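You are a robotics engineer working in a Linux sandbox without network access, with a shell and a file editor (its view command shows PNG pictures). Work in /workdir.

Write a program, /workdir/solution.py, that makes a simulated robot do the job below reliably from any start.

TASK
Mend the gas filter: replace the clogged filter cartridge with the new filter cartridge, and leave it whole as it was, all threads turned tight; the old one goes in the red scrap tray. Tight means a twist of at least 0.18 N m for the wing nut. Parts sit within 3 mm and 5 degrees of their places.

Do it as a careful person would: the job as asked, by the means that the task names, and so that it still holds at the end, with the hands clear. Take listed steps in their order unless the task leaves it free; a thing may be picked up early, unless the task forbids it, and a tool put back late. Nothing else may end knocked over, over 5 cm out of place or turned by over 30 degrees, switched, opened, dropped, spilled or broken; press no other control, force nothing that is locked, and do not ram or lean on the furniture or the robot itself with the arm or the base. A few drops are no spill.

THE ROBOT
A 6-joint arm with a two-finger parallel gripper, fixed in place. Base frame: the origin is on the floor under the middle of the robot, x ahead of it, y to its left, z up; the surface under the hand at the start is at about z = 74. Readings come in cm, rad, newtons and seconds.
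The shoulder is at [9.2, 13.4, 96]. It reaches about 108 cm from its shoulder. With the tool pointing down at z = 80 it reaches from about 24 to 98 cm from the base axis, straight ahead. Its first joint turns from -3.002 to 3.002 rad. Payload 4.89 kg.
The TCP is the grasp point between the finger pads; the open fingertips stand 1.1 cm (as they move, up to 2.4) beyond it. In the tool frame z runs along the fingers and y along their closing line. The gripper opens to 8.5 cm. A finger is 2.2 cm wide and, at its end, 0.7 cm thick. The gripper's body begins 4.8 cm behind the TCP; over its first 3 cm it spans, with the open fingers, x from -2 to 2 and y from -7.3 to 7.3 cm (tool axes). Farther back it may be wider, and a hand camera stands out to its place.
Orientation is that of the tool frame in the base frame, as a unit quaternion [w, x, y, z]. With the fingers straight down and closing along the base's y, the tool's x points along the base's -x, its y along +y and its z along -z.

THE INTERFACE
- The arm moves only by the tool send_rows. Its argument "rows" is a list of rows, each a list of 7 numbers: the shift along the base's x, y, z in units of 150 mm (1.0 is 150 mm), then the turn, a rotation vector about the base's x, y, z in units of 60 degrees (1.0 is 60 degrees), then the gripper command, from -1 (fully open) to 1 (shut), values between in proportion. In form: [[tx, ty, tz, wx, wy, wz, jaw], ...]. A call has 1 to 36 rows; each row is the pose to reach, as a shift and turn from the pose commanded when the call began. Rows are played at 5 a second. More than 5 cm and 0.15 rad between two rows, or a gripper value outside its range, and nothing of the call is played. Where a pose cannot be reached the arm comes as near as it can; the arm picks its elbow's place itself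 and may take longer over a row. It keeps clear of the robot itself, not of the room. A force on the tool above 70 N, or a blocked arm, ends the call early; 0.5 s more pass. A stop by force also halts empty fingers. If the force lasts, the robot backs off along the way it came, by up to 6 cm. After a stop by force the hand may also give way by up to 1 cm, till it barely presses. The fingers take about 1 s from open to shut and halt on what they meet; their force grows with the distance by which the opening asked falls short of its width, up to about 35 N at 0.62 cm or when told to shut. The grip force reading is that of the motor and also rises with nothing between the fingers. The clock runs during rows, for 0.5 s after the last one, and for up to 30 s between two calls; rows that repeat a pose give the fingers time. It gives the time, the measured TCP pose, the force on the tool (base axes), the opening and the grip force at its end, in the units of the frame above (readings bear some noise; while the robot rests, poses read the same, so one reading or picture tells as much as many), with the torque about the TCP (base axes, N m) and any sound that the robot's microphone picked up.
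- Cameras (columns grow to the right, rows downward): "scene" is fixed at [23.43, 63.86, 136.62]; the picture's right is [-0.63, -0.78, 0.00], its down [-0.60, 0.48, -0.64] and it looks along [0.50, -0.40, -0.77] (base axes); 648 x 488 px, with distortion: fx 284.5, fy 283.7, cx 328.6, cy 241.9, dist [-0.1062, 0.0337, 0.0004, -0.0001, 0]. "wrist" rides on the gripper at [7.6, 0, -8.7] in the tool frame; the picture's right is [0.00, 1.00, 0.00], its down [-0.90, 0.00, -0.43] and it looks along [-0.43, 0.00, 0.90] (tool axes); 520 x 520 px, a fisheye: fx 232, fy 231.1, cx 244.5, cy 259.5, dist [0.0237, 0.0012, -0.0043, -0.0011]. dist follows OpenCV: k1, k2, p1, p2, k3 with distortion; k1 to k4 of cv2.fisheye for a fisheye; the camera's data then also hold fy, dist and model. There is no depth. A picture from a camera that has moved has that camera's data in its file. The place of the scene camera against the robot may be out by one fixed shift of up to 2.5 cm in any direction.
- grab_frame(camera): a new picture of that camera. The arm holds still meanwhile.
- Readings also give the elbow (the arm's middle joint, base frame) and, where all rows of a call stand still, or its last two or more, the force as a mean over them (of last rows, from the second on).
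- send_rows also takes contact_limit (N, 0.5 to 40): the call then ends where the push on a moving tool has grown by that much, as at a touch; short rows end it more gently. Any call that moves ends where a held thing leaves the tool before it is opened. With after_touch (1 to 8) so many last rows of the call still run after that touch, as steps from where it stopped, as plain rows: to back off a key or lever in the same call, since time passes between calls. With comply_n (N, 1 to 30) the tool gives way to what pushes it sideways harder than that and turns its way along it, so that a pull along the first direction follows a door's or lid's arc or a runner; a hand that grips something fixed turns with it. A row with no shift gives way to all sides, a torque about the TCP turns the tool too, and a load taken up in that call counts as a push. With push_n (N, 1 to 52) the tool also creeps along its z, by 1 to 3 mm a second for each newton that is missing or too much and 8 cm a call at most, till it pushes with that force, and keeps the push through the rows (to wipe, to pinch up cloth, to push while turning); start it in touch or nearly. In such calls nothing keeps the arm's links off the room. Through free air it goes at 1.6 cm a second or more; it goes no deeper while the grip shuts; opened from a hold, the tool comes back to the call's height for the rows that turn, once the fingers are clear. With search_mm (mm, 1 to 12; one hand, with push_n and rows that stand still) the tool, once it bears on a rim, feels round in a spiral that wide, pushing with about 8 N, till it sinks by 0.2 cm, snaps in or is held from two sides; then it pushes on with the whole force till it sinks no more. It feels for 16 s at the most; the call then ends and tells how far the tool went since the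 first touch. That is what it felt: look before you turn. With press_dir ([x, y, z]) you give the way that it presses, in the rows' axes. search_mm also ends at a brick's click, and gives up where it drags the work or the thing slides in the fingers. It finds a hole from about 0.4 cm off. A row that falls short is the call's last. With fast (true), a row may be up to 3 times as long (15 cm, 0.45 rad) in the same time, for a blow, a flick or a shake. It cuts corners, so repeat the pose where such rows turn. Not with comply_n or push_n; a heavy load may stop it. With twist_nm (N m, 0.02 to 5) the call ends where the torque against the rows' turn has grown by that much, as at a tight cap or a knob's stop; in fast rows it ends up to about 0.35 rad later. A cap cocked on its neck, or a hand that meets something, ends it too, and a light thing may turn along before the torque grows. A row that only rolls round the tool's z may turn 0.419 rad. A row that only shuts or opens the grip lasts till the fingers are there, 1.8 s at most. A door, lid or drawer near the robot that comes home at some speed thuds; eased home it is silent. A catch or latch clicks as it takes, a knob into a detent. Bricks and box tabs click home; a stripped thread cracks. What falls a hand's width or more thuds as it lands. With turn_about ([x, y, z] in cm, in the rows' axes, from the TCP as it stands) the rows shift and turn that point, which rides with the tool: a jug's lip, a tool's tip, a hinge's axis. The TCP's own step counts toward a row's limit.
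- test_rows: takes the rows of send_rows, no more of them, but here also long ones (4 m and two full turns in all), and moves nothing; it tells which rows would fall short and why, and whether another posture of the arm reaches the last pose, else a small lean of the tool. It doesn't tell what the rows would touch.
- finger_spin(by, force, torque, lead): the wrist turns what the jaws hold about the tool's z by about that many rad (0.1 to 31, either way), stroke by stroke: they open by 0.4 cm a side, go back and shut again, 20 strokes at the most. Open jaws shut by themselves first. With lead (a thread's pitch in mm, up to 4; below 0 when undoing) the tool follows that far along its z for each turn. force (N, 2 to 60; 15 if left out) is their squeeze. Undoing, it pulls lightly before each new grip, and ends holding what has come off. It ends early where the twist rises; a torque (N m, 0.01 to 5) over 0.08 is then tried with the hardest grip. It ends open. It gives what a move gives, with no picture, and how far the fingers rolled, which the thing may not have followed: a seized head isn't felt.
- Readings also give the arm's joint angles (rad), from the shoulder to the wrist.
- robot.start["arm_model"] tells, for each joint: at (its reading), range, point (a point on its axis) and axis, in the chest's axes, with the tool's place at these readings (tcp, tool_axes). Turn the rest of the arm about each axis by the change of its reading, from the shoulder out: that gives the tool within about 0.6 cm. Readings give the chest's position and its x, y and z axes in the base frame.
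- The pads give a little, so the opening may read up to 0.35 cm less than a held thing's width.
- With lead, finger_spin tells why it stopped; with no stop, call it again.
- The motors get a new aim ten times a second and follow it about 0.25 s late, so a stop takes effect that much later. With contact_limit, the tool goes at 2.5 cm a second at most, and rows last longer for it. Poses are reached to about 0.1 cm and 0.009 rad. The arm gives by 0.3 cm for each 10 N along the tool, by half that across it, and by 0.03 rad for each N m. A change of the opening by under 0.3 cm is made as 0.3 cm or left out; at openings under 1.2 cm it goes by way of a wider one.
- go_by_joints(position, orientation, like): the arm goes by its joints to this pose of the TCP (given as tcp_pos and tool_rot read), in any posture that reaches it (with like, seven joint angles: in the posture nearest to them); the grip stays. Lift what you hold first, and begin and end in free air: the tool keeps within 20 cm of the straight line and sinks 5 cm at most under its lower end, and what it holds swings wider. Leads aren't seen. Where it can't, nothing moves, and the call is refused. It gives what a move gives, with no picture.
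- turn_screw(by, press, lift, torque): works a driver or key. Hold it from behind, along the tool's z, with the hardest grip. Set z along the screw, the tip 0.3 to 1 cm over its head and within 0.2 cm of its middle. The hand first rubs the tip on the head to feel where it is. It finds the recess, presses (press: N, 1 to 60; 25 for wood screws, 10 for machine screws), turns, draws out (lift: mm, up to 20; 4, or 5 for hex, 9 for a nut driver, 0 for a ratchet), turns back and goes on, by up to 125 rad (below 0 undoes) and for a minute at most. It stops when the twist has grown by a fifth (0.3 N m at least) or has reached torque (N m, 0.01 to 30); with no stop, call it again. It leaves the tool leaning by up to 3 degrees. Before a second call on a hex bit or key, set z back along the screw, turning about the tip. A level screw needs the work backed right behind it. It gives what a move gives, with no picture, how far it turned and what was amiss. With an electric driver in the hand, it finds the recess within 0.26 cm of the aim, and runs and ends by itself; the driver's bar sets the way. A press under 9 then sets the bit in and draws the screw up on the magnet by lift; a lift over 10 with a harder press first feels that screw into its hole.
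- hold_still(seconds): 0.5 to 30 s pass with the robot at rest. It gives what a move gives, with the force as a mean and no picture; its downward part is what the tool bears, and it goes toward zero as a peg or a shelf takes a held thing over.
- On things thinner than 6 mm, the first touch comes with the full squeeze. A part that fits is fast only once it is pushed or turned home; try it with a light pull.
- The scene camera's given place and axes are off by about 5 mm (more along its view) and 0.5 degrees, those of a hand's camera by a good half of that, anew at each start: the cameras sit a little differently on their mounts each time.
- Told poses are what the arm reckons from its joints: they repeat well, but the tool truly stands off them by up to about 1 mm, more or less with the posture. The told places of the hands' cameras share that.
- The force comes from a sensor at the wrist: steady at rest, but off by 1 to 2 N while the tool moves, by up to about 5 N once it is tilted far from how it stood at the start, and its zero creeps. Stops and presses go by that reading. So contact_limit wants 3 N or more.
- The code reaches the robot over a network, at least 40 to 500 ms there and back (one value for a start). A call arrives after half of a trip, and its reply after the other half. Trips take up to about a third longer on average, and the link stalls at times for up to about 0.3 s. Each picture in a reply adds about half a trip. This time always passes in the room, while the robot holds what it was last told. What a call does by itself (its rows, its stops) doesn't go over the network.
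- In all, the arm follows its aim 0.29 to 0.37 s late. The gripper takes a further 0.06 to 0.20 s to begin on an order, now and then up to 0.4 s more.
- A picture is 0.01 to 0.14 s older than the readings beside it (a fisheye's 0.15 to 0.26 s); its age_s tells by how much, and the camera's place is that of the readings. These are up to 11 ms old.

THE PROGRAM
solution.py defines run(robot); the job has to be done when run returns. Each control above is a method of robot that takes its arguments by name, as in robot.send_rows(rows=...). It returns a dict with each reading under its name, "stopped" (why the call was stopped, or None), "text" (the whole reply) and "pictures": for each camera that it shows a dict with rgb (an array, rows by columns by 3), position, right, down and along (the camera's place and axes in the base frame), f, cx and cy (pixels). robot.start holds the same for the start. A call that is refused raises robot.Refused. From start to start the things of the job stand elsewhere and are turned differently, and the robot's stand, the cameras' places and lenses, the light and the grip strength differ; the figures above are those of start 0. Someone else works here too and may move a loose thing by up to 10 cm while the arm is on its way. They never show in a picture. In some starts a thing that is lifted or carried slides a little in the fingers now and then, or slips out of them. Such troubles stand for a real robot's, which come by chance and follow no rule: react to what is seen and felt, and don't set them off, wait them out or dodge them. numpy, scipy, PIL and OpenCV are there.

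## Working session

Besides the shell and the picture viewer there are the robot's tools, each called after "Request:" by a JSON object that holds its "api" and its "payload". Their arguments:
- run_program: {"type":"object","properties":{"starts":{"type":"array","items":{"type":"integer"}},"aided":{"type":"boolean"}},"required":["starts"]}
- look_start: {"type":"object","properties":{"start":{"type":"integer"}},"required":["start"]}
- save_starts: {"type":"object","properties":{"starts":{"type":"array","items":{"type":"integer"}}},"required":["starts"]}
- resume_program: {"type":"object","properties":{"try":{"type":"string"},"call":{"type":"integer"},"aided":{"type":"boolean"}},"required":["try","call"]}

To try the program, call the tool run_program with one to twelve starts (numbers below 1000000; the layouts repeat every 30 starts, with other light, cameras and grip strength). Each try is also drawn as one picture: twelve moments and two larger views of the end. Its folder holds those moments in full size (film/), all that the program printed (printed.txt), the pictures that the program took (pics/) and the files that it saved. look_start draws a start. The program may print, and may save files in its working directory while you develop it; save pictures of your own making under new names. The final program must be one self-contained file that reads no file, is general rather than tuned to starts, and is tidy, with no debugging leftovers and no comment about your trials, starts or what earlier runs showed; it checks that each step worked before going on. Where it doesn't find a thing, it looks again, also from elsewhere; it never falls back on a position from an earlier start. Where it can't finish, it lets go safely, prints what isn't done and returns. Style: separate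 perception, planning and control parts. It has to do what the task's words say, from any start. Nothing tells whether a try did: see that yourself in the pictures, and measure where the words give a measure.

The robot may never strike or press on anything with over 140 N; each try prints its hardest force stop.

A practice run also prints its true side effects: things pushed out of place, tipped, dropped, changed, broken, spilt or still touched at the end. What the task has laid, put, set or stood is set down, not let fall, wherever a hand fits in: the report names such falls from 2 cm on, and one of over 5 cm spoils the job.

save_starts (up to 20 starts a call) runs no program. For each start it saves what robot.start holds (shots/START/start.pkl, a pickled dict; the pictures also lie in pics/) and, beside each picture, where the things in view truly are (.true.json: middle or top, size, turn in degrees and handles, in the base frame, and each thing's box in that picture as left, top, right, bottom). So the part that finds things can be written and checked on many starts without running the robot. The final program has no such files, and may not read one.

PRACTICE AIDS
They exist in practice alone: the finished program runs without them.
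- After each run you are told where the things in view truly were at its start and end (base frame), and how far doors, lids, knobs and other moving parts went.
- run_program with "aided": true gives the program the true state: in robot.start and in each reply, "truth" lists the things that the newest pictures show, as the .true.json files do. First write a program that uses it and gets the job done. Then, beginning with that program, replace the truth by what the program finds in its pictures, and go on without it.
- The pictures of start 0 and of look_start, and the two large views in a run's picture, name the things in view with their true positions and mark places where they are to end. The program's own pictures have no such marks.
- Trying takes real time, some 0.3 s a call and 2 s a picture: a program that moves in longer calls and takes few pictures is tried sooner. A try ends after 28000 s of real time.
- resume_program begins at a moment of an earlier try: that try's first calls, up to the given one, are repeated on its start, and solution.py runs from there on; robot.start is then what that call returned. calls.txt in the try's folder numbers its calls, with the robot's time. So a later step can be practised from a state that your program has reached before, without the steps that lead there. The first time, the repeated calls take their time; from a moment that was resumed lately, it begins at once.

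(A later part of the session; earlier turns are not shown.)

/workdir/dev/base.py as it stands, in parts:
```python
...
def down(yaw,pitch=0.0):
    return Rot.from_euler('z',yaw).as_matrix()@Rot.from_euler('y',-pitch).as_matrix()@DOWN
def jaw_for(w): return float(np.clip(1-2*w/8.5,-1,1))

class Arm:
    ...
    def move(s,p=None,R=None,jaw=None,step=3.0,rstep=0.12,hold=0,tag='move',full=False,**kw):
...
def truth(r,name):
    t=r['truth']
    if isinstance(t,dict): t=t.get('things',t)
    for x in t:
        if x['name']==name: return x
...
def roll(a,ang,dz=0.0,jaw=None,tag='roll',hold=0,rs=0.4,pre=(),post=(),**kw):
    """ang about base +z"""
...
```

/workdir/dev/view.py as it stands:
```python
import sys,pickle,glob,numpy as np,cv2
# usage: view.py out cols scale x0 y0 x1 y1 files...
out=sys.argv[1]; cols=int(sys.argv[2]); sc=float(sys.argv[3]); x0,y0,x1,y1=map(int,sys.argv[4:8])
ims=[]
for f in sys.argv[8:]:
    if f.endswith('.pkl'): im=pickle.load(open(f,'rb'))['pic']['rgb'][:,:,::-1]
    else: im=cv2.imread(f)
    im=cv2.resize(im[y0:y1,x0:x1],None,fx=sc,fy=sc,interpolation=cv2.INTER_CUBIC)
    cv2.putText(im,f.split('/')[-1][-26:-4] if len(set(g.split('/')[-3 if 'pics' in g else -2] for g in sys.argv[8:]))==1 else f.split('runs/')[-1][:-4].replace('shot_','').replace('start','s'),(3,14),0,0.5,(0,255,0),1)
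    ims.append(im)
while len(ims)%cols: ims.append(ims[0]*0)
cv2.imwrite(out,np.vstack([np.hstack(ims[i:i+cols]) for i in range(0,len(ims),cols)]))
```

Request:
{"api": "run_program", "payload": {"starts": [2,8,11,16,17,21,23,31,43,58,3,25], "aided": true}}

```text
start 2: the program ran to its end; ended at 37 s after 21 calls; force stops 0; side effects: none; picture: runs/011_start2/film.png
truly, at the start (base frame, cm): new filter cartridge middle [67.8, 55.4, 76.2], turned -106.0 degrees; filter bowl middle [59.5, 50.0, 81.3], turned -90.0 degrees; wing nut middle [59.5, 50.0, 85.4], turned -90.0 degrees; scrap top [54.9, 23.9, 74.4], turned -55.0 degrees
truly, at the end (base frame, cm): new filter cartridge middle [67.8, 55.4, 76.2], turned -106.0 degrees; filter bowl middle [59.5, 50.0, 81.3], turned -90.0 degrees; wing nut middle [59.5, 50.0, 85.4], turned -90.0 degrees; scrap top [54.9, 23.9, 74.4], turned -55.0 degrees; filter leaflet middle [84.4, 51.2, 87.3], turned -82.0 degrees; red scrap tray middle [54.9, 23.9, 75.5], turned -55.0 degrees
{'stopped': None, 'text': 'every row is in reach', 'every row is in reach': ''}

start 8: the program ran to its end; ended at 31 s after 21 calls; force stops 0; side effects: none; picture: runs/011_start8/film.png
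truly, at the start (base frame, cm): new filter cartridge middle [75.9, 66.1, 76.2], turned 177.0 degrees; filter bowl middle [64.5, 60.0, 81.3], turned -90.0 degrees; wing nut middle [64.5, 60.0, 85.4], turned -90.0 degrees; scrap top [73.3, 35.8, 74.4], turned -88.0 degrees
truly, at the end (base frame, cm): new filter cartridge middle [75.9, 66.1, 76.2], turned 177.0 degrees; filter bowl middle [64.5, 60.0, 81.3], turned -90.0 degrees; wing nut middle [64.5, 60.0, 85.4], turned -90.0 degrees; scrap top [73.3, 35.8, 74.4], turned -88.0 degrees; filter leaflet middle [91.5, 69.2, 87.3], turned -90.0 degrees; red scrap tray middle [73.3, 35.8, 75.5], turned -88.0 degrees
{'stopped': None, 'text': 'would fall short: row 1, 2 (row 1: joint 3 at its end (1 is at the shoulder); short by 6.0 cm and 0.0 rad; no clear posture reaches the last pose from here; it does with the tool turned by [0.367, -0.367, 0.0] rad about the base axes)', 'would fall short': 'row 1, 2 (row 1: joint 3 at its end (1 is at the shoulder); short by 6.0 cm and 0.0 rad; no clear posture reaches the last pose from here; it does with the tool turned by [0.367, -0.367, 0.0] rad about the base axes)'}

start 11: the program ran to its end; ended at 26 s after 21 calls; force stops 0; side effects: none; picture: runs/011_start11/film.png
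truly, at the start (base frame, cm): new filter cartridge middle [90.4, -58.1, 76.2], turned 53.0 degrees; filter bowl middle [60.0, -59.5, 81.3], turned -180.0 degrees; wing nut middle [60.0, -59.5, 85.4], turned -180.0 degrees; scrap top [33.3, -54.5, 74.4], turned 165.0 degrees; red scrap tray middle [33.3, -54.5, 75.5], turned 165.0 degrees
truly, at the end (base frame, cm): new filter cartridge middle [90.4, -58.1, 76.2], turned 53.0 degrees; filter bowl middle [60.0, -59.5, 81.3], turned -180.0 degrees; wing nut middle [60.0, -59.5, 85.4], turned -180.0 degrees; scrap top [33.3, -54.5, 74.4], turned 165.0 degrees; filter leaflet middle [55.9, -86.9, 87.3], turned 163.0 degrees; red scrap tray middle [33.3, -54.5, 75.5], turned 165.0 degrees
{'stopped': None, 'text': 'would fall short: row 1, 2 (row 1: joint 3 at its end (1 is at the shoulder); short by 15.4 cm and 0.0 rad; no clear posture reaches the last pose from here)', 'would fall short': 'row 1, 2 (row 1: joint 3 at its end (1 is at the shoulder); short by 15.4 cm and 0.0 rad; no clear posture reaches the last pose from here)'}

start 16: the program ran to its end; ended at 28 s after 21 calls; force stops 0; side effects: none; picture: runs/011_start16/film.png
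truly, at the start (base frame, cm): new filter cartridge middle [52.1, 50.8, 76.2], turned 102.0 degrees; filter bowl middle [64.5, 40.0, 81.3], turned -90.0 degrees; wing nut middle [64.5, 40.0, 85.4], turned -90.0 degrees; scrap top [58.7, 16.6, 74.4], turned -121.0 degrees; red scrap tray middle [58.7, 16.6, 75.5], turned -121.0 degrees
truly, at the end (base frame, cm): new filter cartridge middle [52.1, 50.8, 76.2], turned 102.0 degrees; filter bowl middle [64.5, 40.0, 81.3], turned -90.0 degrees; wing nut middle [64.5, 40.0, 85.4], turned -90.0 degrees; scrap top [58.7, 16.6, 74.4], turned -121.0 degrees; red scrap tray middle [58.7, 16.6, 75.5], turned -121.0 degrees; filter leaflet middle [96.8, 48.9, 87.3], turned -76.0 degrees
{'stopped': None, 'text': 'every row is in reach', 'every row is in reach': ''}

start 17: the program ran to its end; ended at 24 s after 21 calls; force stops 0; side effects: none; picture: runs/011_start17/film.png
truly, at the start (base frame, cm): new filter cartridge middle [63.3, 40.8, 76.2], turned -59.0 degrees; filter bowl middle [54.5, 45.0, 81.3], turned -90.0 degrees; wing nut middle [54.5, 45.0, 85.4], turned -90.0 degrees; scrap top [47.9, 18.4, 74.4], turned -51.0 degrees
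truly, at the end (base frame, cm): new filter cartridge middle [63.3, 40.8, 76.2], turned -59.0 degrees; filter bowl middle [54.5, 45.0, 81.3], turned -90.0 degrees; wing nut middle [54.5, 45.0, 85.4], turned -90.0 degrees; scrap top [47.9, 18.4, 74.4], turned -51.0 degrees; red scrap tray middle [47.9, 18.4, 75.5], turned -51.0 degrees; filter leaflet middle [88.7, 50.7, 87.3], turned -97.0 degrees
{'stopped': None, 'text': 'every row is in reach', 'every row is in reach': ''}

start 21: the program ran to its end; ended at 27 s after 21 calls; force stops 0; side effects: none; picture: runs/011_start21/film.png
truly, at the start (base frame, cm): new filter cartridge middle [46.9, 24.8, 76.2], turned -11.0 degrees; filter bowl middle [59.5, 40.0, 81.3], turned -90.0 degrees; wing nut middle [59.5, 40.0, 85.4], turned -90.0 degrees; scrap top [58.3, 24.6, 74.4], turned -102.0 degrees
truly, at the end (base frame, cm): new filter cartridge middle [46.9, 24.8, 76.2], turned -11.0 degrees; filter bowl middle [59.5, 40.0, 81.3], turned -90.0 degrees; wing nut middle [59.5, 40.0, 85.4], turned -90.0 degrees; scrap top [58.3, 24.6, 74.4], turned -102.0 degrees; red scrap tray middle [58.3, 24.6, 75.5], turned -102.0 degrees; filter leaflet middle [83.0, 40.9, 87.3], turned -75.0 degrees
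{'stopped': None, 'text': 'every row is in reach', 'every row is in reach': ''}

start 23: the program ran to its end; ended at 26 s after 21 calls; force stops 0; side effects: none; picture: runs/011_start23/film.png
truly, at the start (base frame, cm): new filter cartridge middle [59.7, 82.4, 76.2], turned -76.0 degrees; filter bowl middle [64.5, 60.0, 81.3], turned -90.0 degrees; wing nut middle [64.5, 60.0, 85.4], turned -90.0 degrees; scrap top [55.0, 38.2, 74.4], turned -64.0 degrees; red scrap tray middle [55.0, 38.2, 75.5], turned -64.0 degrees
truly, at the end (base frame, cm): new filter cartridge middle [59.7, 82.4, 76.2], turned -76.0 degrees; filter bowl middle [64.5, 60.0, 81.3], turned -90.0 degrees; wing nut middle [64.5, 60.0, 85.4], turned -90.0 degrees; scrap top [55.0, 38.2, 74.4], turned -64.0 degrees; red scrap tray middle [55.0, 38.2, 75.5], turned -64.0 degrees; filter leaflet middle [96.5, 67.6, 87.3], turned -93.0 degrees
{'stopped': None, 'text': 'would fall short: row 1, 2 (row 1: joint 3 at its end (1 is at the shoulder); short by 11.5 cm and 0.0 rad; no clear posture reaches the last pose from here)', 'would fall short': 'row 1, 2 (row 1: joint 3 at its end (1 is at the shoulder); short by 11.5 cm and 0.0 rad; no clear posture reaches the last pose from here)'}

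start 31: the program ran to its end; ended at 32 s after 21 calls; force stops 0; side effects: none; picture: runs/011_start31/film.png
truly, at the start (base frame, cm): new filter cartridge middle [72.6, 5.9, 76.2], turned -1.0 degrees; filter bowl middle [69.5, -15.0, 81.3], turned -90.0 degrees; wing nut middle [69.5, -15.0, 85.4], turned -90.0 degrees; scrap top [69.0, -35.6, 74.4], turned -73.0 degrees; red scrap tray middle [69.0, -35.6, 75.5], turned -73.0 degrees
truly, at the end (base frame, cm): new filter cartridge middle [72.6, 5.9, 76.2], turned -1.0 degrees; filter bowl middle [69.5, -15.0, 81.3], turned -90.0 degrees; wing nut middle [69.5, -15.0, 85.4], turned -90.0 degrees; scrap top [69.0, -35.6, 74.4], turned -73.0 degrees; red scrap tray middle [69.0, -35.6, 75.5], turned -73.0 degrees; filter leaflet middle [97.5, -27.4, 87.3], turned -100.0 degrees
{'stopped': None, 'text': 'every row is in reach', 'every row is in reach': ''}

start 43: the program ran to its end; ended at 30 s after 21 calls; force stops 0; side effects: none; picture: runs/011_start43/film.png
truly, at the start (base frame, cm): new filter cartridge middle [59.7, -50.0, 76.2], turned 160.0 degrees; filter bowl middle [60.0, -64.5, 81.3], turned -180.0 degrees; wing nut middle [60.0, -64.5, 85.4], turned -180.0 degrees; scrap top [38.2, -53.3, 74.4], turned -158.0 degrees; red scrap tray middle [38.2, -53.3, 75.5], turned -158.0 degrees
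truly, at the end (base frame, cm): new filter cartridge middle [59.7, -50.0, 76.2], turned 160.0 degrees; filter bowl middle [60.0, -64.5, 81.3], turned -180.0 degrees; wing nut middle [60.0, -64.5, 85.4], turned -180.0 degrees; scrap top [38.2, -53.3, 74.4], turned -158.0 degrees; filter leaflet middle [71.6, -85.5, 87.3], turned 168.0 degrees; red scrap tray middle [38.2, -53.3, 75.5], turned -158.0 degrees
{'stopped': None, 'text': 'every row is in reach', 'every row is in reach': ''}

start 58: the program ran to its end; ended at 31 s after 21 calls; force stops 0; side effects: none; picture: runs/011_start58/film.png
truly, at the start (base frame, cm): new filter cartridge middle [65.8, -29.0, 76.2], turned -141.0 degrees; filter bowl middle [54.5, -30.0, 81.3], turned -90.0 degrees; wing nut middle [54.5, -30.0, 85.4], turned -90.0 degrees; scrap top [60.6, -52.3, 74.4], turned -65.0 degrees; filter leaflet middle [83.8, -31.2, 87.3], turned -82.0 degrees
truly, at the end (base frame, cm): new filter cartridge middle [65.8, -29.0, 76.2], turned -141.0 degrees; filter bowl middle [54.5, -30.0, 81.3], turned -90.0 degrees; wing nut middle [54.5, -30.0, 85.4], turned -90.0 degrees; red scrap tray middle [60.6, -52.3, 75.5], turned -65.0 degrees; filter leaflet middle [83.8, -31.2, 87.3], turned -82.0 degrees
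{'stopped': None, 'text': 'every row is in reach', 'every row is in reach': ''}

start 3: the program ran to its end; ended at 31 s after 21 calls; force stops 0; side effects: none; picture: runs/011_start3/film.png
truly, at the start (base frame, cm): new filter cartridge middle [61.2, 56.8, 76.2], turned 87.0 degrees; filter bowl middle [54.5, 45.0, 81.3], turned -90.0 degrees; wing nut middle [54.5, 45.0, 85.4], turned -90.0 degrees; scrap top [58.8, 18.6, 74.4], turned -107.0 degrees; red scrap tray middle [58.8, 18.6, 75.5], turned -107.0 degrees
truly, at the end (base frame, cm): new filter cartridge middle [61.2, 56.8, 76.2], turned 87.0 degrees; filter bowl middle [54.5, 45.0, 81.3], turned -90.0 degrees; wing nut middle [54.5, 45.0, 85.4], turned -90.0 degrees; scrap top [58.8, 18.6, 74.4], turned -107.0 degrees; filter leaflet middle [80.5, 57.2, 87.3], turned -96.0 degrees; red scrap tray middle [58.8, 18.6, 75.5], turned -107.0 degrees
{'stopped': None, 'text': 'every row is in reach', 'every row is in reach': ''}

start 25: the program ran to its end; ended at 31 s after 21 calls; force stops 0; side effects: none; picture: runs/011_start25/film.png
truly, at the start (base frame, cm): new filter cartridge middle [71.7, 63.1, 76.2], turned -56.0 degrees; filter bowl middle [54.5, 45.0, 81.3], turned -90.0 degrees; wing nut middle [54.5, 45.0, 85.4], turned -90.0 degrees; scrap top [53.3, 16.8, 74.4], turned -120.0 degrees
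truly, at the end (base frame, cm): new filter cartridge middle [71.7, 63.1, 76.2], turned -56.0 degrees; filter bowl middle [54.5, 45.0, 81.3], turned -90.0 degrees; wing nut middle [54.5, 45.0, 85.4], turned -90.0 degrees; scrap top [53.3, 16.8, 74.4], turned -120.0 degrees; filter leaflet middle [79.1, 32.2, 87.3], turned -81.0 degrees; red scrap tray middle [53.3, 16.8, 75.5], turned -120.0 degrees
{'stopped': None, 'text': 'would fall short: row 1 (row 1: joint 3 at its end (1 is at the shoulder); short by 0.6 cm and 0.0 rad; another posture of the arm reaches the last pose)', 'would fall short': 'row 1 (row 1: joint 3 at its end (1 is at the shoulder); short by 0.6 cm and 0.0 rad; another posture of the arm reaches the last pose)'}
```

```bash
cd /workdir/runs; ls; python3 ../dev/view.py /tmp/a.png 4 1.0 0 0 500 400 $(ls -d 01[1-9]* 02* | sed 's|$|/shot_00_survey.pkl|' | sed 's|^|../runs/|');  python3 ../dev/view.py /tmp/b.png 6 1.7 150 150 340 340 $(ls -d 01[1-9]* 02* | sed 's|$|/shot_04_cal.pkl|' | sed 's|^|../runs/|') $(ls -d 01[1-9]* 02* | sed 's|$|/shot_05_cal.pkl|' | sed 's|^|../runs/|')
```

```text
002_start1
004_start0
005_start0
006_start0
007_start0
008_start0
009_start0
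010_start0
011_start11
011_start16
011_start17
011_start2
011_start21
011_start23
011_start25
011_start3
011_start31
011_start43
011_start58
011_start8ls: cannot access '02*': No such file or directory
ls: cannot access '02*': No such file or directory
ls: cannot access '02*': No such file or directory
```

View /tmp/a.png

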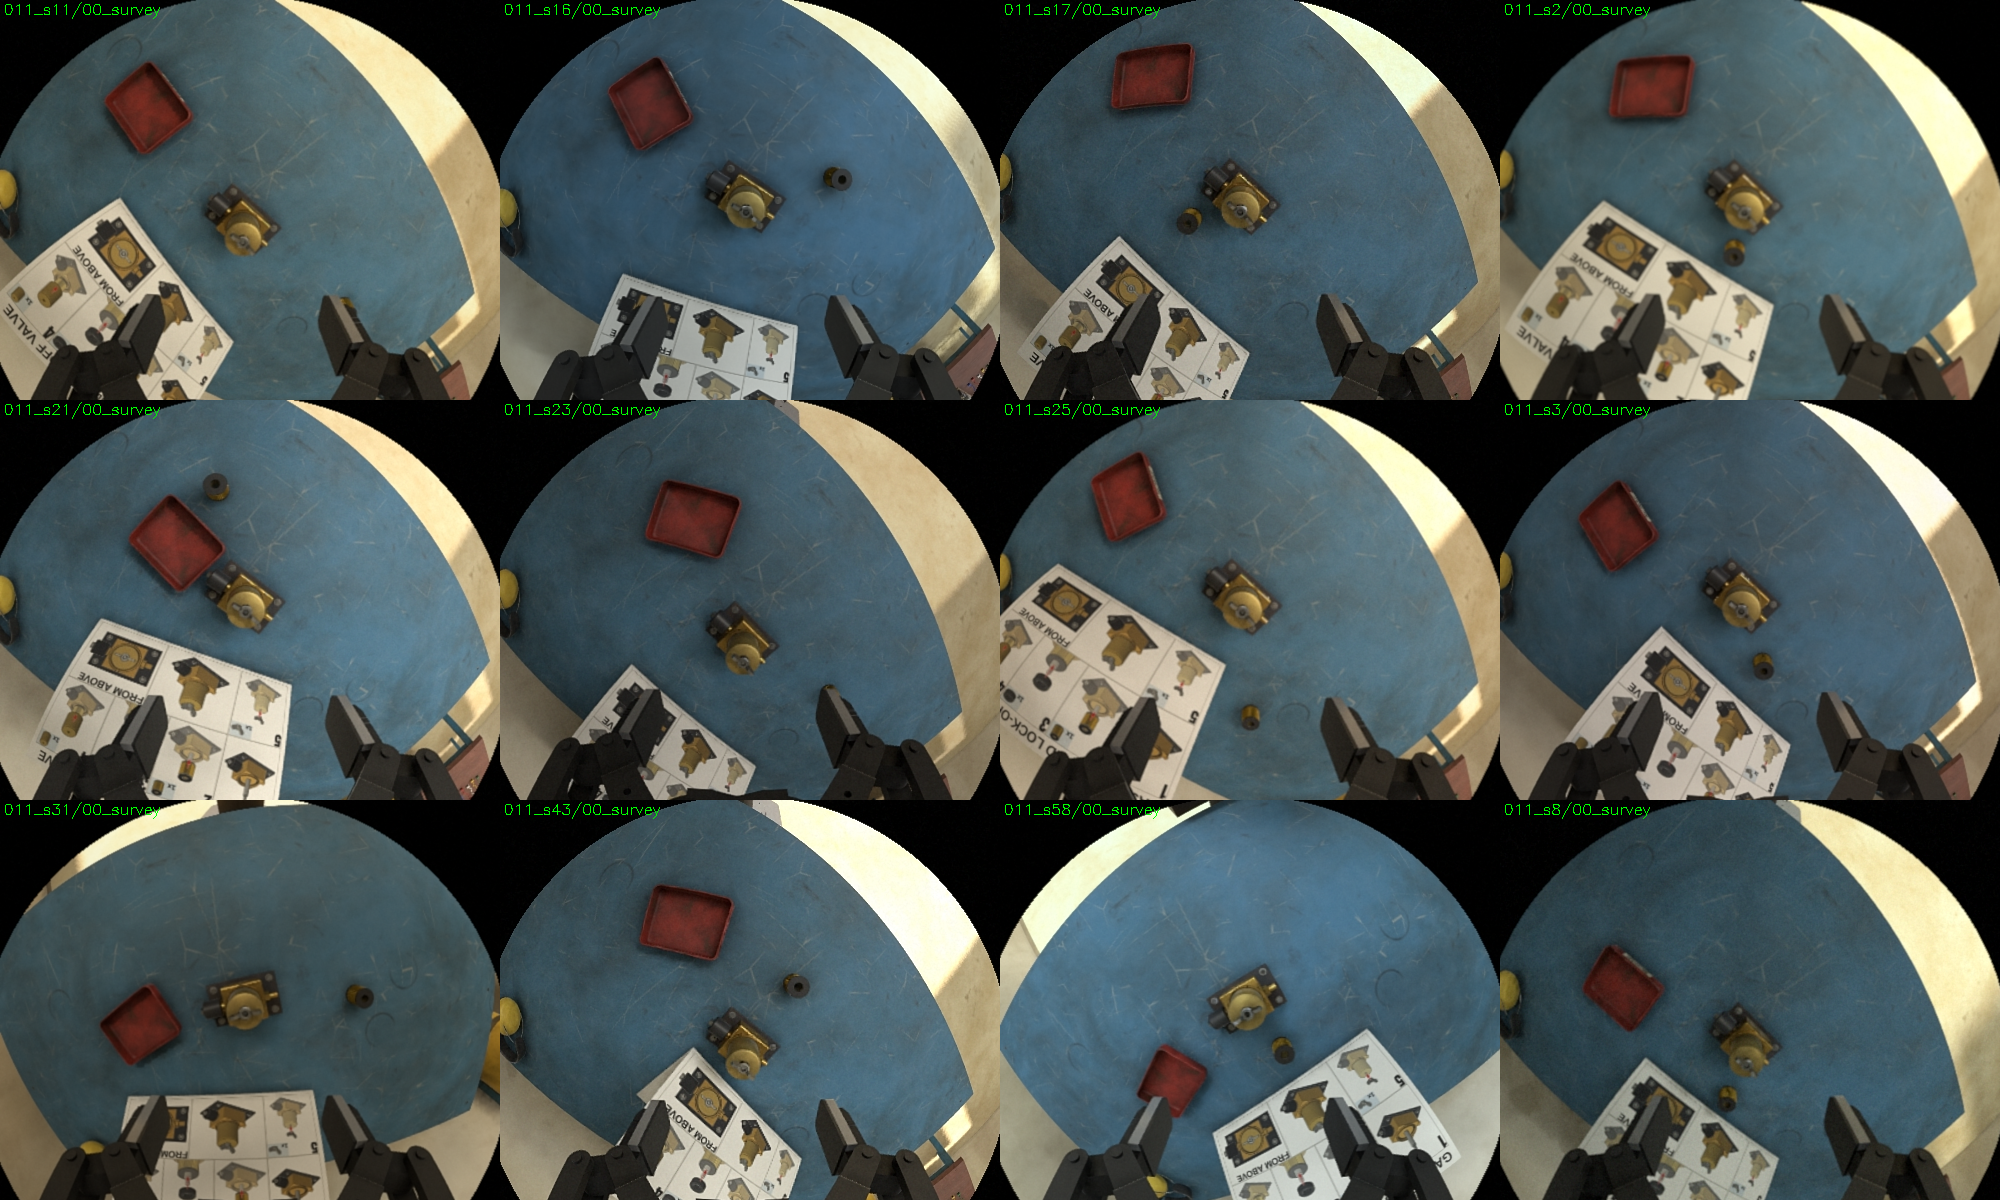

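View /tmp/b.png

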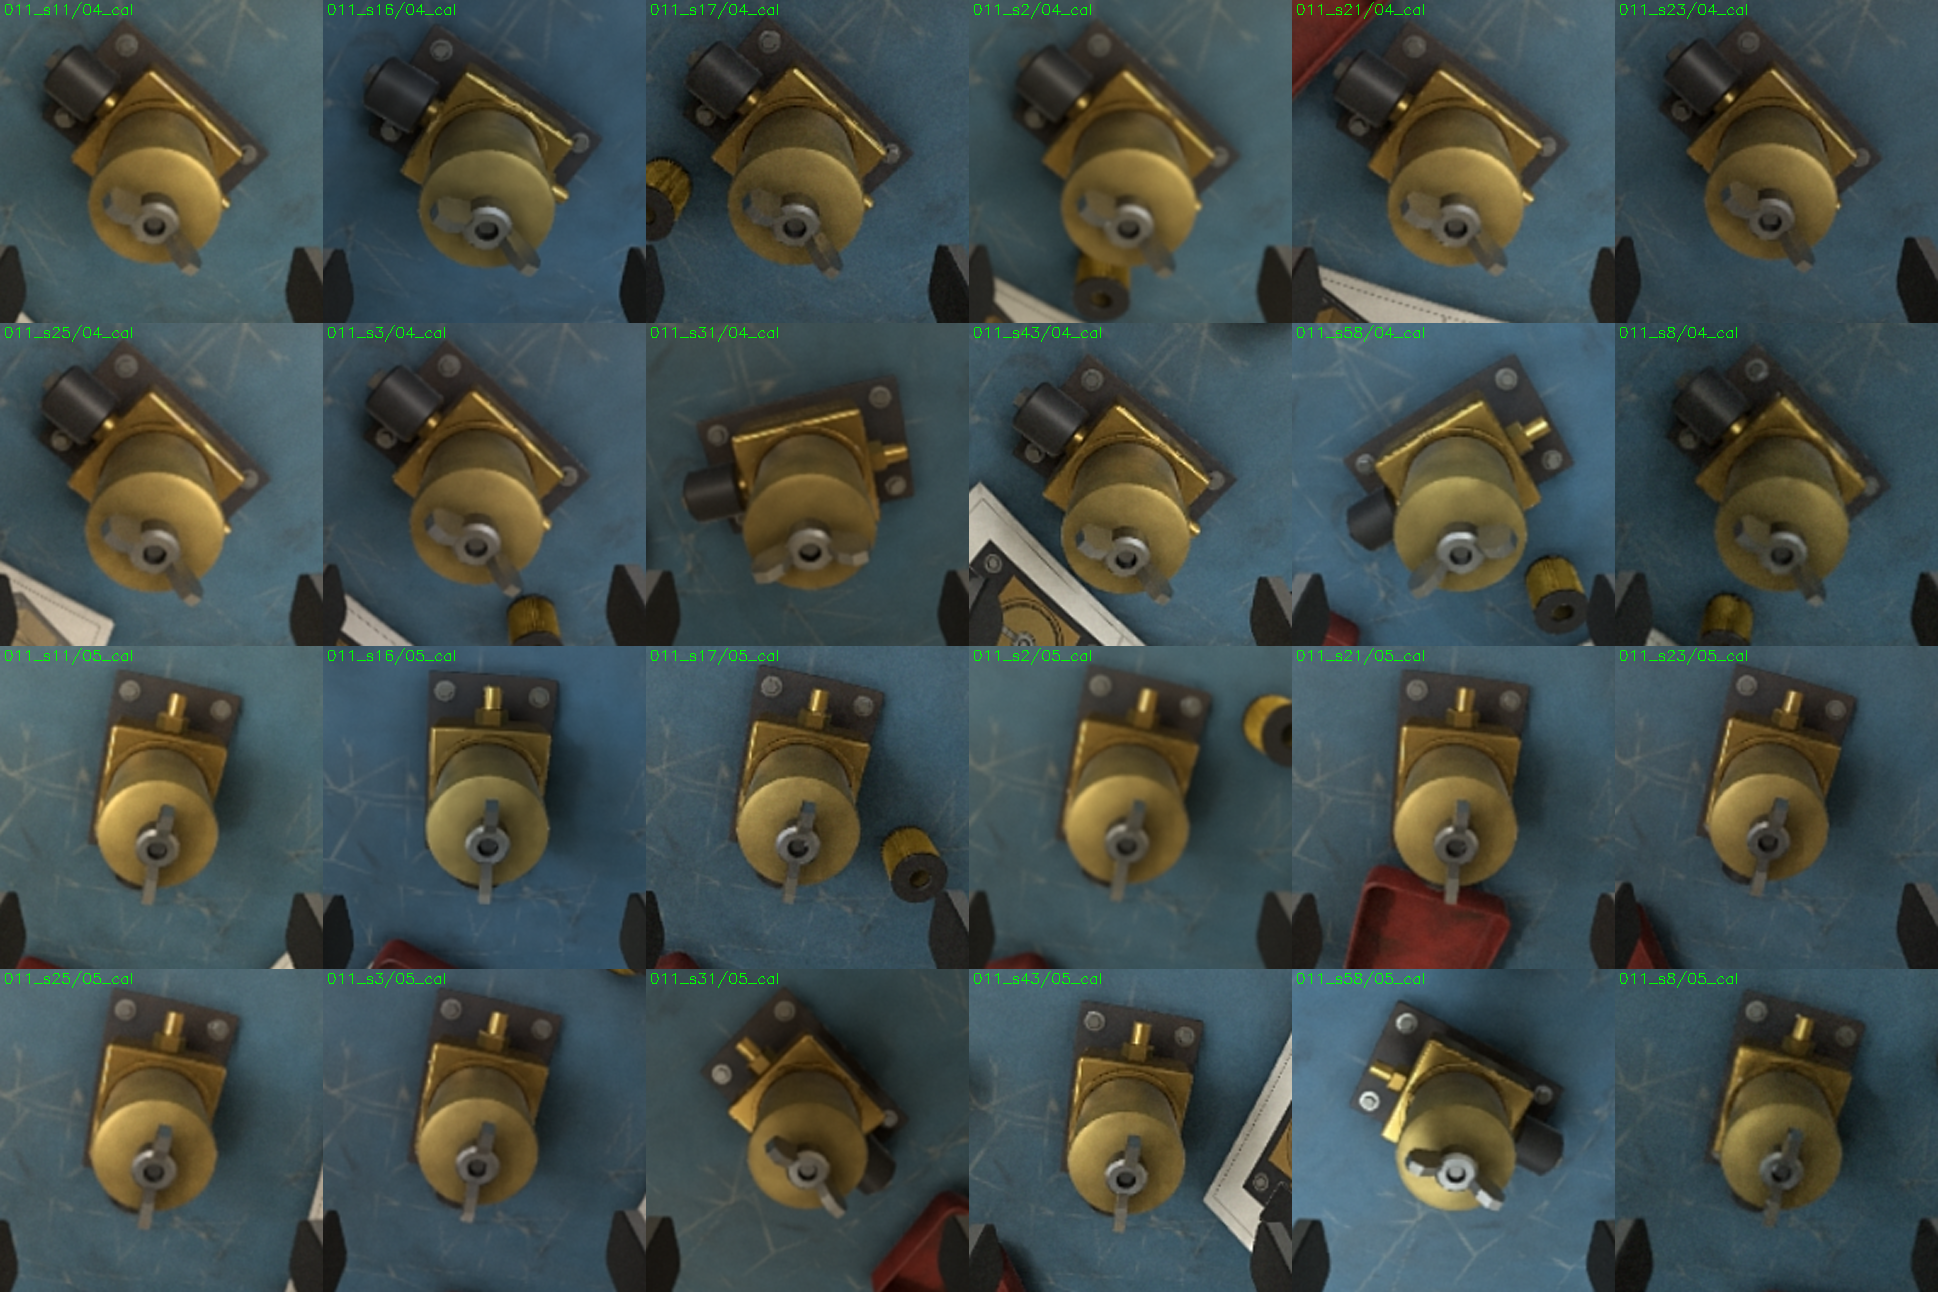

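```bash
cd /workdir/dev; cat > e9.py <<'E'
def run(robot):
    a=Arm(robot); a.show=lambda *x,**k:None
    t=truth(robot.start,'wing nut'); c=np.array(t['centre'])[:2]; wy=np.radians(t['yaw'])
    az=np.arctan2(c[1],c[0]-6)
    if abs(wy+np.pi/2)<0.1 and az>0: wy+=np.pi
    if abs(wy+np.pi)<0.1: wy+=np.pi
    mode=int(round(robot.start['tcp_pos'][2]*100))%3
    a.move([a.p[0],a.p[1],max(a.p[2],107)])
    a.move([c[0]*0.9,c[1]*0.9,105],down(az),step=4.5,jaw=jaw_for(5.6))
    off=[0.393,0.393,-0.393][mode]
    a.move([c[0],c[1],92],down(wy+off)); a.move([c[0],c[1],86.9],hold=3)
    t0=a.last['ft_torque'][2]
    a.move(jaw=jaw_for(0.6),hold=3)
    out=[f"mode {mode} t0 {t0} w {a.last['width']} g {a.last['gripper_force']}"]
    sg=1 if mode==0 else -1
    for k in range(8 if mode==0 else 26):
        r=roll(a,sg*(0.012 if mode==0 else 0.035),hold=0)
        s=f"{r['ft_torque'][2]:.2f}/{r['width']:.2f}"
        if k%4==3: s+='[%d]'%truth(robot.grab_frame(camera='wrist'),'wing nut')['yaw']
        for key in r:
            if 'sound' in key or 'hear' in key: s+=f' {key}:{r[key]}'
        out.append(s)
    print(' '.join(out))
E
cat base.py e9.py > ../solution.py; python3 - <<'E'
import pickle
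print([(s,int(round(pickle.load(open(f'/workdir/shots/{s}/start.pkl','rb'))['tcp_pos'][2]*100))%3) for s in range(14)])
E
```

```text
[(0, 0), (1, 2), (2, 0), (3, 0), (4, 0), (5, 2), (6, 2), (7, 2), (8, 0), (9, 0), (10, 2), (11, 1), (12, 0), (13, 0)]
```

Request:
{"api": "run_program", "payload": {"starts": [0,1,2,3,4,5], "aided": true}}

```text
start 0: the program ran to its end; ended at 21 s after 15 calls; force stops 0; side effects: gf nut is still touched; picture: runs/012_start0/film.png
truly, at the start (base frame, cm): new filter cartridge middle [35.7, 69.8, 76.2], turned 162.0 degrees; filter bowl middle [54.5, 50.0, 81.3], turned -90.0 degrees; wing nut middle [54.5, 50.0, 85.4], turned -90.0 degrees; scrap top [53.9, 34.8, 74.4], turned -90.0 degrees; ear defenders middle [90.0, -2.0, 78.1], turned -60.0 degrees
truly, at the end (base frame, cm): new filter cartridge middle [35.7, 69.8, 76.2], turned 162.0 degrees; filter bowl middle [54.5, 50.0, 81.4], turned -90.0 degrees; wing nut middle [54.5, 50.0, 85.4], turned -85.0 degrees; scrap top [53.9, 34.8, 74.4], turned -90.0 degrees; red scrap tray middle [53.9, 34.8, 75.5], turned -90.0 degrees; filter leaflet middle [76.2, 52.6, 87.3], turned -79.0 degrees
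mode 0 t0 0.0 w 1.66 g 33.9 -0.06/1.66 -0.05/1.66 -0.04/1.66 -0.04/1.66[-88] -0.02/1.66 -0.02/1.66 -0.01/1.66 -0.02/1.66[-85]

start 1: the program ran to its end; ended at 47 s after 37 calls; force stops 0; side effects: gf nut is still touched; picture: runs/012_start1/film.png
truly, at the start (base frame, cm): new filter cartridge middle [72.6, 5.9, 76.2], turned -1.0 degrees; filter bowl middle [69.5, -15.0, 81.3], turned -90.0 degrees; wing nut middle [69.5, -15.0, 85.4], turned -90.0 degrees; scrap top [69.0, -35.6, 74.4], turned -73.0 degrees
truly, at the end (base frame, cm): new filter cartridge middle [72.6, 5.9, 76.2], turned -1.0 degrees; filter bowl middle [69.5, -15.0, 81.3], turned -90.0 degrees; wing nut middle [69.5, -15.0, 85.4], turned -132.0 degrees; scrap top [69.0, -35.6, 74.4], turned -73.0 degrees; red scrap tray middle [69.0, -35.6, 75.5], turned -73.0 degrees; filter leaflet middle [97.5, -27.4, 87.3], turned -100.0 degrees
mode 2 t0 0.0 w 1.64 g 30.5 0.07/1.64 0.10/1.64 0.11/1.64 0.12/1.64[-98] 0.12/1.64 0.14/1.68 0.19/1.68 0.17/1.68[-105] 0.20/1.68 0.24/1.68 0.14/1.68 0.29/1.68[-110] 0.29/1.68 0.33/1.72 0.33/1.72 0.34/1.72[-116] 0.47/1.72 0.47/1.72 0.51/1.72 0.54/1.72[-122] 0.61/1.76 0.58/1.76 0.67/1.76 0.70/1.81[-129] 0.68/1.81 0.61/1.81

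start 2: the program ran to its end; ended at 27 s after 15 calls; force stops 0; side effects: gf nut is still touched; picture: runs/012_start2/film.png
truly, at the start (base frame, cm): new filter cartridge middle [67.8, 55.4, 76.2], turned -106.0 degrees; filter bowl middle [59.5, 50.0, 81.3], turned -90.0 degrees; wing nut middle [59.5, 50.0, 85.4], turned -90.0 degrees; scrap top [54.9, 23.9, 74.4], turned -55.0 degrees
truly, at the end (base frame, cm): new filter cartridge middle [67.8, 55.4, 76.2], turned -106.0 degrees; filter bowl middle [59.5, 50.0, 81.4], turned -90.0 degrees; wing nut middle [59.5, 50.0, 85.4], turned -84.0 degrees; scrap top [54.9, 23.9, 74.4], turned -55.0 degrees; filter leaflet middle [84.4, 51.2, 87.3], turned -82.0 degrees; red scrap tray middle [54.9, 23.9, 75.5], turned -55.0 degrees
mode 0 t0 -0.02 w 1.68 g 24.6 -0.08/1.68 -0.07/1.64 -0.06/1.64 -0.04/1.64[-87] -0.03/1.64 -0.05/1.64 -0.05/1.64 -0.02/1.64[-84]

start 3: the program ran to its end; ended at 23 s after 15 calls; force stops 0; side effects: gf nut is still touched; picture: runs/012_start3/film.png
truly, at the start (base frame, cm): new filter cartridge middle [61.2, 56.8, 76.2], turned 87.0 degrees; filter bowl middle [54.5, 45.0, 81.3], turned -90.0 degrees; wing nut middle [54.5, 45.0, 85.4], turned -90.0 degrees; scrap top [58.8, 18.6, 74.4], turned -107.0 degrees; red scrap tray middle [58.8, 18.6, 75.5], turned -107.0 degrees
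truly, at the end (base frame, cm): new filter cartridge middle [61.2, 56.8, 76.2], turned 87.0 degrees; filter bowl middle [54.5, 45.0, 81.4], turned -90.0 degrees; wing nut middle [54.5, 45.0, 85.4], turned -85.0 degrees; filter leaflet middle [80.5, 57.2, 87.3], turned -96.0 degrees; red scrap tray middle [58.8, 18.6, 75.5], turned -107.0 degrees
mode 0 t0 0.01 w 1.64 g 24.7 -0.06/1.64 -0.05/1.64 -0.03/1.64 -0.04/1.64[-87] -0.04/1.64 -0.02/1.64 -0.02/1.64 -0.02/1.64[-85]

start 4: the program ran to its end; ended at 24 s after 15 calls; force stops 0; side effects: gf nut is still touched; picture: runs/012_start4/film.png
truly, at the start (base frame, cm): new filter cartridge middle [44.0, 62.5, 76.2], turned 175.0 degrees; filter bowl middle [59.5, 50.0, 81.3], turned -90.0 degrees; wing nut middle [59.5, 50.0, 85.4], turned -90.0 degrees; scrap top [48.3, 34.0, 74.4], turned -100.0 degrees
truly, at the end (base frame, cm): new filter cartridge middle [44.0, 62.5, 76.2], turned 175.0 degrees; filter bowl middle [59.5, 50.0, 81.4], turned -90.0 degrees; wing nut middle [59.5, 50.0, 85.4], turned -84.0 degrees; scrap top [48.3, 34.0, 74.4], turned -100.0 degrees; filter leaflet middle [78.2, 61.5, 87.3], turned -90.0 degrees; red scrap tray middle [48.3, 34.0, 75.5], turned -100.0 degrees
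mode 0 t0 0.0 w 1.65 g 21.4 -0.06/1.65 -0.04/1.65 -0.04/1.65 -0.03/1.65[-87] -0.03/1.65 -0.03/1.65 -0.02/1.65 -0.03/1.65[-84]

start 5: the program ran to its end; ended at 40 s after 37 calls; force stops 0; side effects: gf nut is still touched; picture: runs/012_start5/film.png
truly, at the start (base frame, cm): new filter cartridge middle [41.3, 36.8, 76.2], turned 64.0 degrees; filter bowl middle [54.5, 40.0, 81.3], turned -90.0 degrees; wing nut middle [54.5, 40.0, 85.4], turned -90.0 degrees; scrap top [54.6, 21.6, 74.4], turned -99.0 degrees
truly, at the end (base frame, cm): new filter cartridge middle [41.3, 36.8, 76.2], turned 64.0 degrees; filter bowl middle [54.5, 40.0, 81.3], turned -90.0 degrees; wing nut middle [54.5, 40.0, 85.4], turned -131.0 degrees; scrap top [54.6, 21.6, 74.4], turned -99.0 degrees; red scrap tray middle [54.6, 21.6, 75.5], turned -99.0 degrees; filter leaflet middle [78.2, 45.7, 87.3], turned -101.0 degrees
mode 2 t0 0.01 w 1.66 g 23.0 0.09/1.66 0.12/1.66 0.11/1.66 0.12/1.66[-97] 0.17/1.66 0.13/1.66 0.17/1.66 0.19/1.66[-104] 0.19/1.66 0.22/1.66 0.23/1.70 0.25/1.70[-109] 0.27/1.70 0.31/1.70 0.37/1.70 0.39/1.70[-115] 0.45/1.70 0.44/1.78 0.46/1.78 0.53/1.78[-121] 0.58/1.81 0.64/1.81 0.65/1.81 0.75/1.85[-128] 0.75/1.85 0.79/1.85
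```

```bash
cd /workdir/dev; cat > geo.py <<'E'
import pickle,glob,numpy as np,cv2
from scipy.spatial.transform import Rotation as Rot
from scipy.optimize import least_squares
def load(f): return pickle.load(open(f,'rb'))
def proj(pic,P,d=np.zeros(6)):
    A=np.array([pic['right'],pic['down'],pic['along']]).T
    pos=pic['position']+A@d[:3]; A=A@Rot.from_rotvec(d[3:]).as_matrix()
    q=(P-pos)@A; r=np.hypot(q[...,0],q[...,1]); th=np.arctan2(r,q[...,2]); k=pic['dist']
    td=th*(1+k[0]*th**2+k[1]*th**4+k[2]*th**6+k[3]*th**8)/np.maximum(r,1e-9)
    return np.stack([pic['cx']+pic['f']*td*q[...,0],pic['cy']+pic['fy']*td*q[...,1]],-1)
def ortho(pic,c,z,half,res,d):
    g=np.arange(-half,half+1e-6,res); X,Y=np.meshgrid(g,g)
    P=np.stack([c[0]+Y,c[1]+X,X*0+z],-1); uv=proj(pic,P,d).astype(np.float32)
    return cv2.remap(pic['rgb'][:,:,::-1].copy(),uv[...,0],uv[...,1],cv2.INTER_CUBIC)
if __name__=='__main__':
    fs=['004_start0/shot_07_top','004_start0/shot_08_top','004_start0/shot_09_top','007_start0/shot_02_bowltop','007_start0/shot_03_bowltop','007_start0/shot_04_bowlgrip']
    pics=[load(f'../runs/{f}.pkl')['pic'] for f in fs]
    an=np.linspace(0,2*np.pi,72,endpoint=False); C=np.stack([np.cos(an),np.sin(an),an*0],-1)
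    x=np.zeros(7); c=np.array([54.5,50,84.32])
    for reach in (6,3,2):
        T=[]
        for p in pics:
            a=proj(p,c+C*(2.7+x[6]),x[:6]); b=proj(p,c+C*2.75+C*x[6],x[:6]); n=b-a; n/=np.linalg.norm(n,axis=1)[:,None]
            s=np.arange(-reach,reach+.01,.1); uv=(a[:,None]+s[None,:,None]*n[:,None]).astype(np.float32)
            im=cv2.GaussianBlur(p['rgb'].astype(np.float32),(0,0),0.7)
            pr=cv2.remap(im,uv[...,0],uv[...,1],cv2.INTER_CUBIC); g=np.linalg.norm(pr[:,10:]-pr[:,:-10],axis=2)
            T.append((a+s[5:-5][g.argmax(1)][:,None]*n,n))
        f=lambda x:np.concatenate([((proj(p,c+C*(2.7+x[6]),x[:6])-t)*n).sum(1) for p,(t,n) in zip(pics,T)]+[x/[.3,.3,.3,.005,.005,.005,.1]])
        r=least_squares(f,x,loss='cauchy',f_scale=.4); x=r.x; print(x.round(4),np.median(abs(r.fun)))
    d=x[:6]
    items=[('004_start0/shot_09_top',(54.5,50,85.4),[(.9,85.4),(.42,85.4),(2.7,84.32),(2.2,86.5)]),
     ('004_start0/shot_08_top',(54.5,50,85.4),[(.9,85.3),(.42,85.3),(.9,84.32),(2.7,78.4)]),
     ('007_start0/shot_05_bowlup',(54.47,50.02,91),[(2.7,92.3),(.47,92.3),(2.7,86.4)]),
     ('007_start0/shot_04_bowlgrip',(54.5,50,84),[(2.7,84.32),(.4,85.15),(2.7,78.4)]),
     ('008_start0/shot_10_grip_new',(35.7,69.8,77),[(1.9,78.4),(.7,78.4),(1.9,74),(1.9,78.15)]),
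     ('008_start0/shot_13_grip_ring',(42.04,39.0,75),[(1.5,75),(.7,75),(1.5,74)]),
     ('008_start0/shot_19_grip_nut',(42.02,46.0,75),[(.9,75),(.42,75),(.9,74)]),
     ('008_start0/shot_03_grip_old',(54.5,50,83),[(1.9,82.8),(.7,82.8),(.6,83.6),(.4,85.15)])]
    ims=[]
    for f,c,rims in items:
        p=load(f'../runs/{f}.pkl')['pic']; u=proj(p,np.array(c),d); h=70 if 'bowl' in f or 'top' in f else 50 if 'new' in f or 'old' in f else 40
        S=480/(2*h); x0,y0=int(u[0])-h,int(u[1])-h
        im=cv2.resize(p['rgb'][y0:y0+2*h,x0:x0+2*h,::-1],(480,480),interpolation=cv2.INTER_CUBIC); im=(255*(im/255.)**0.7).astype(np.uint8)
        for r,z in rims:
            for q in proj(p,np.array([c[0],c[1],z])+C[::2]*r,d): cv2.circle(im,tuple(int(round(v)) for v in (q-[x0,y0]+.5)*S-.5),1,(0,0,255),-1)
        ims.append(im)
    cv2.imwrite('/tmp/a.png',np.vstack([np.hstack(ims[:4]),np.hstack(ims[4:])]))
E
python3 geo.py
```

```text
[ 0.1944 -0.0921 -0.2246 -0.0115  0.0034  0.0011 -0.058 ] 0.4423041575883827
[ 0.2605 -0.0723 -0.1632 -0.0093  0.0006 -0.0021 -0.0511] 0.3287965129858395
[ 0.2617 -0.0684 -0.1629 -0.0093  0.0007 -0.0024 -0.051 ] 0.31428948128370865
```

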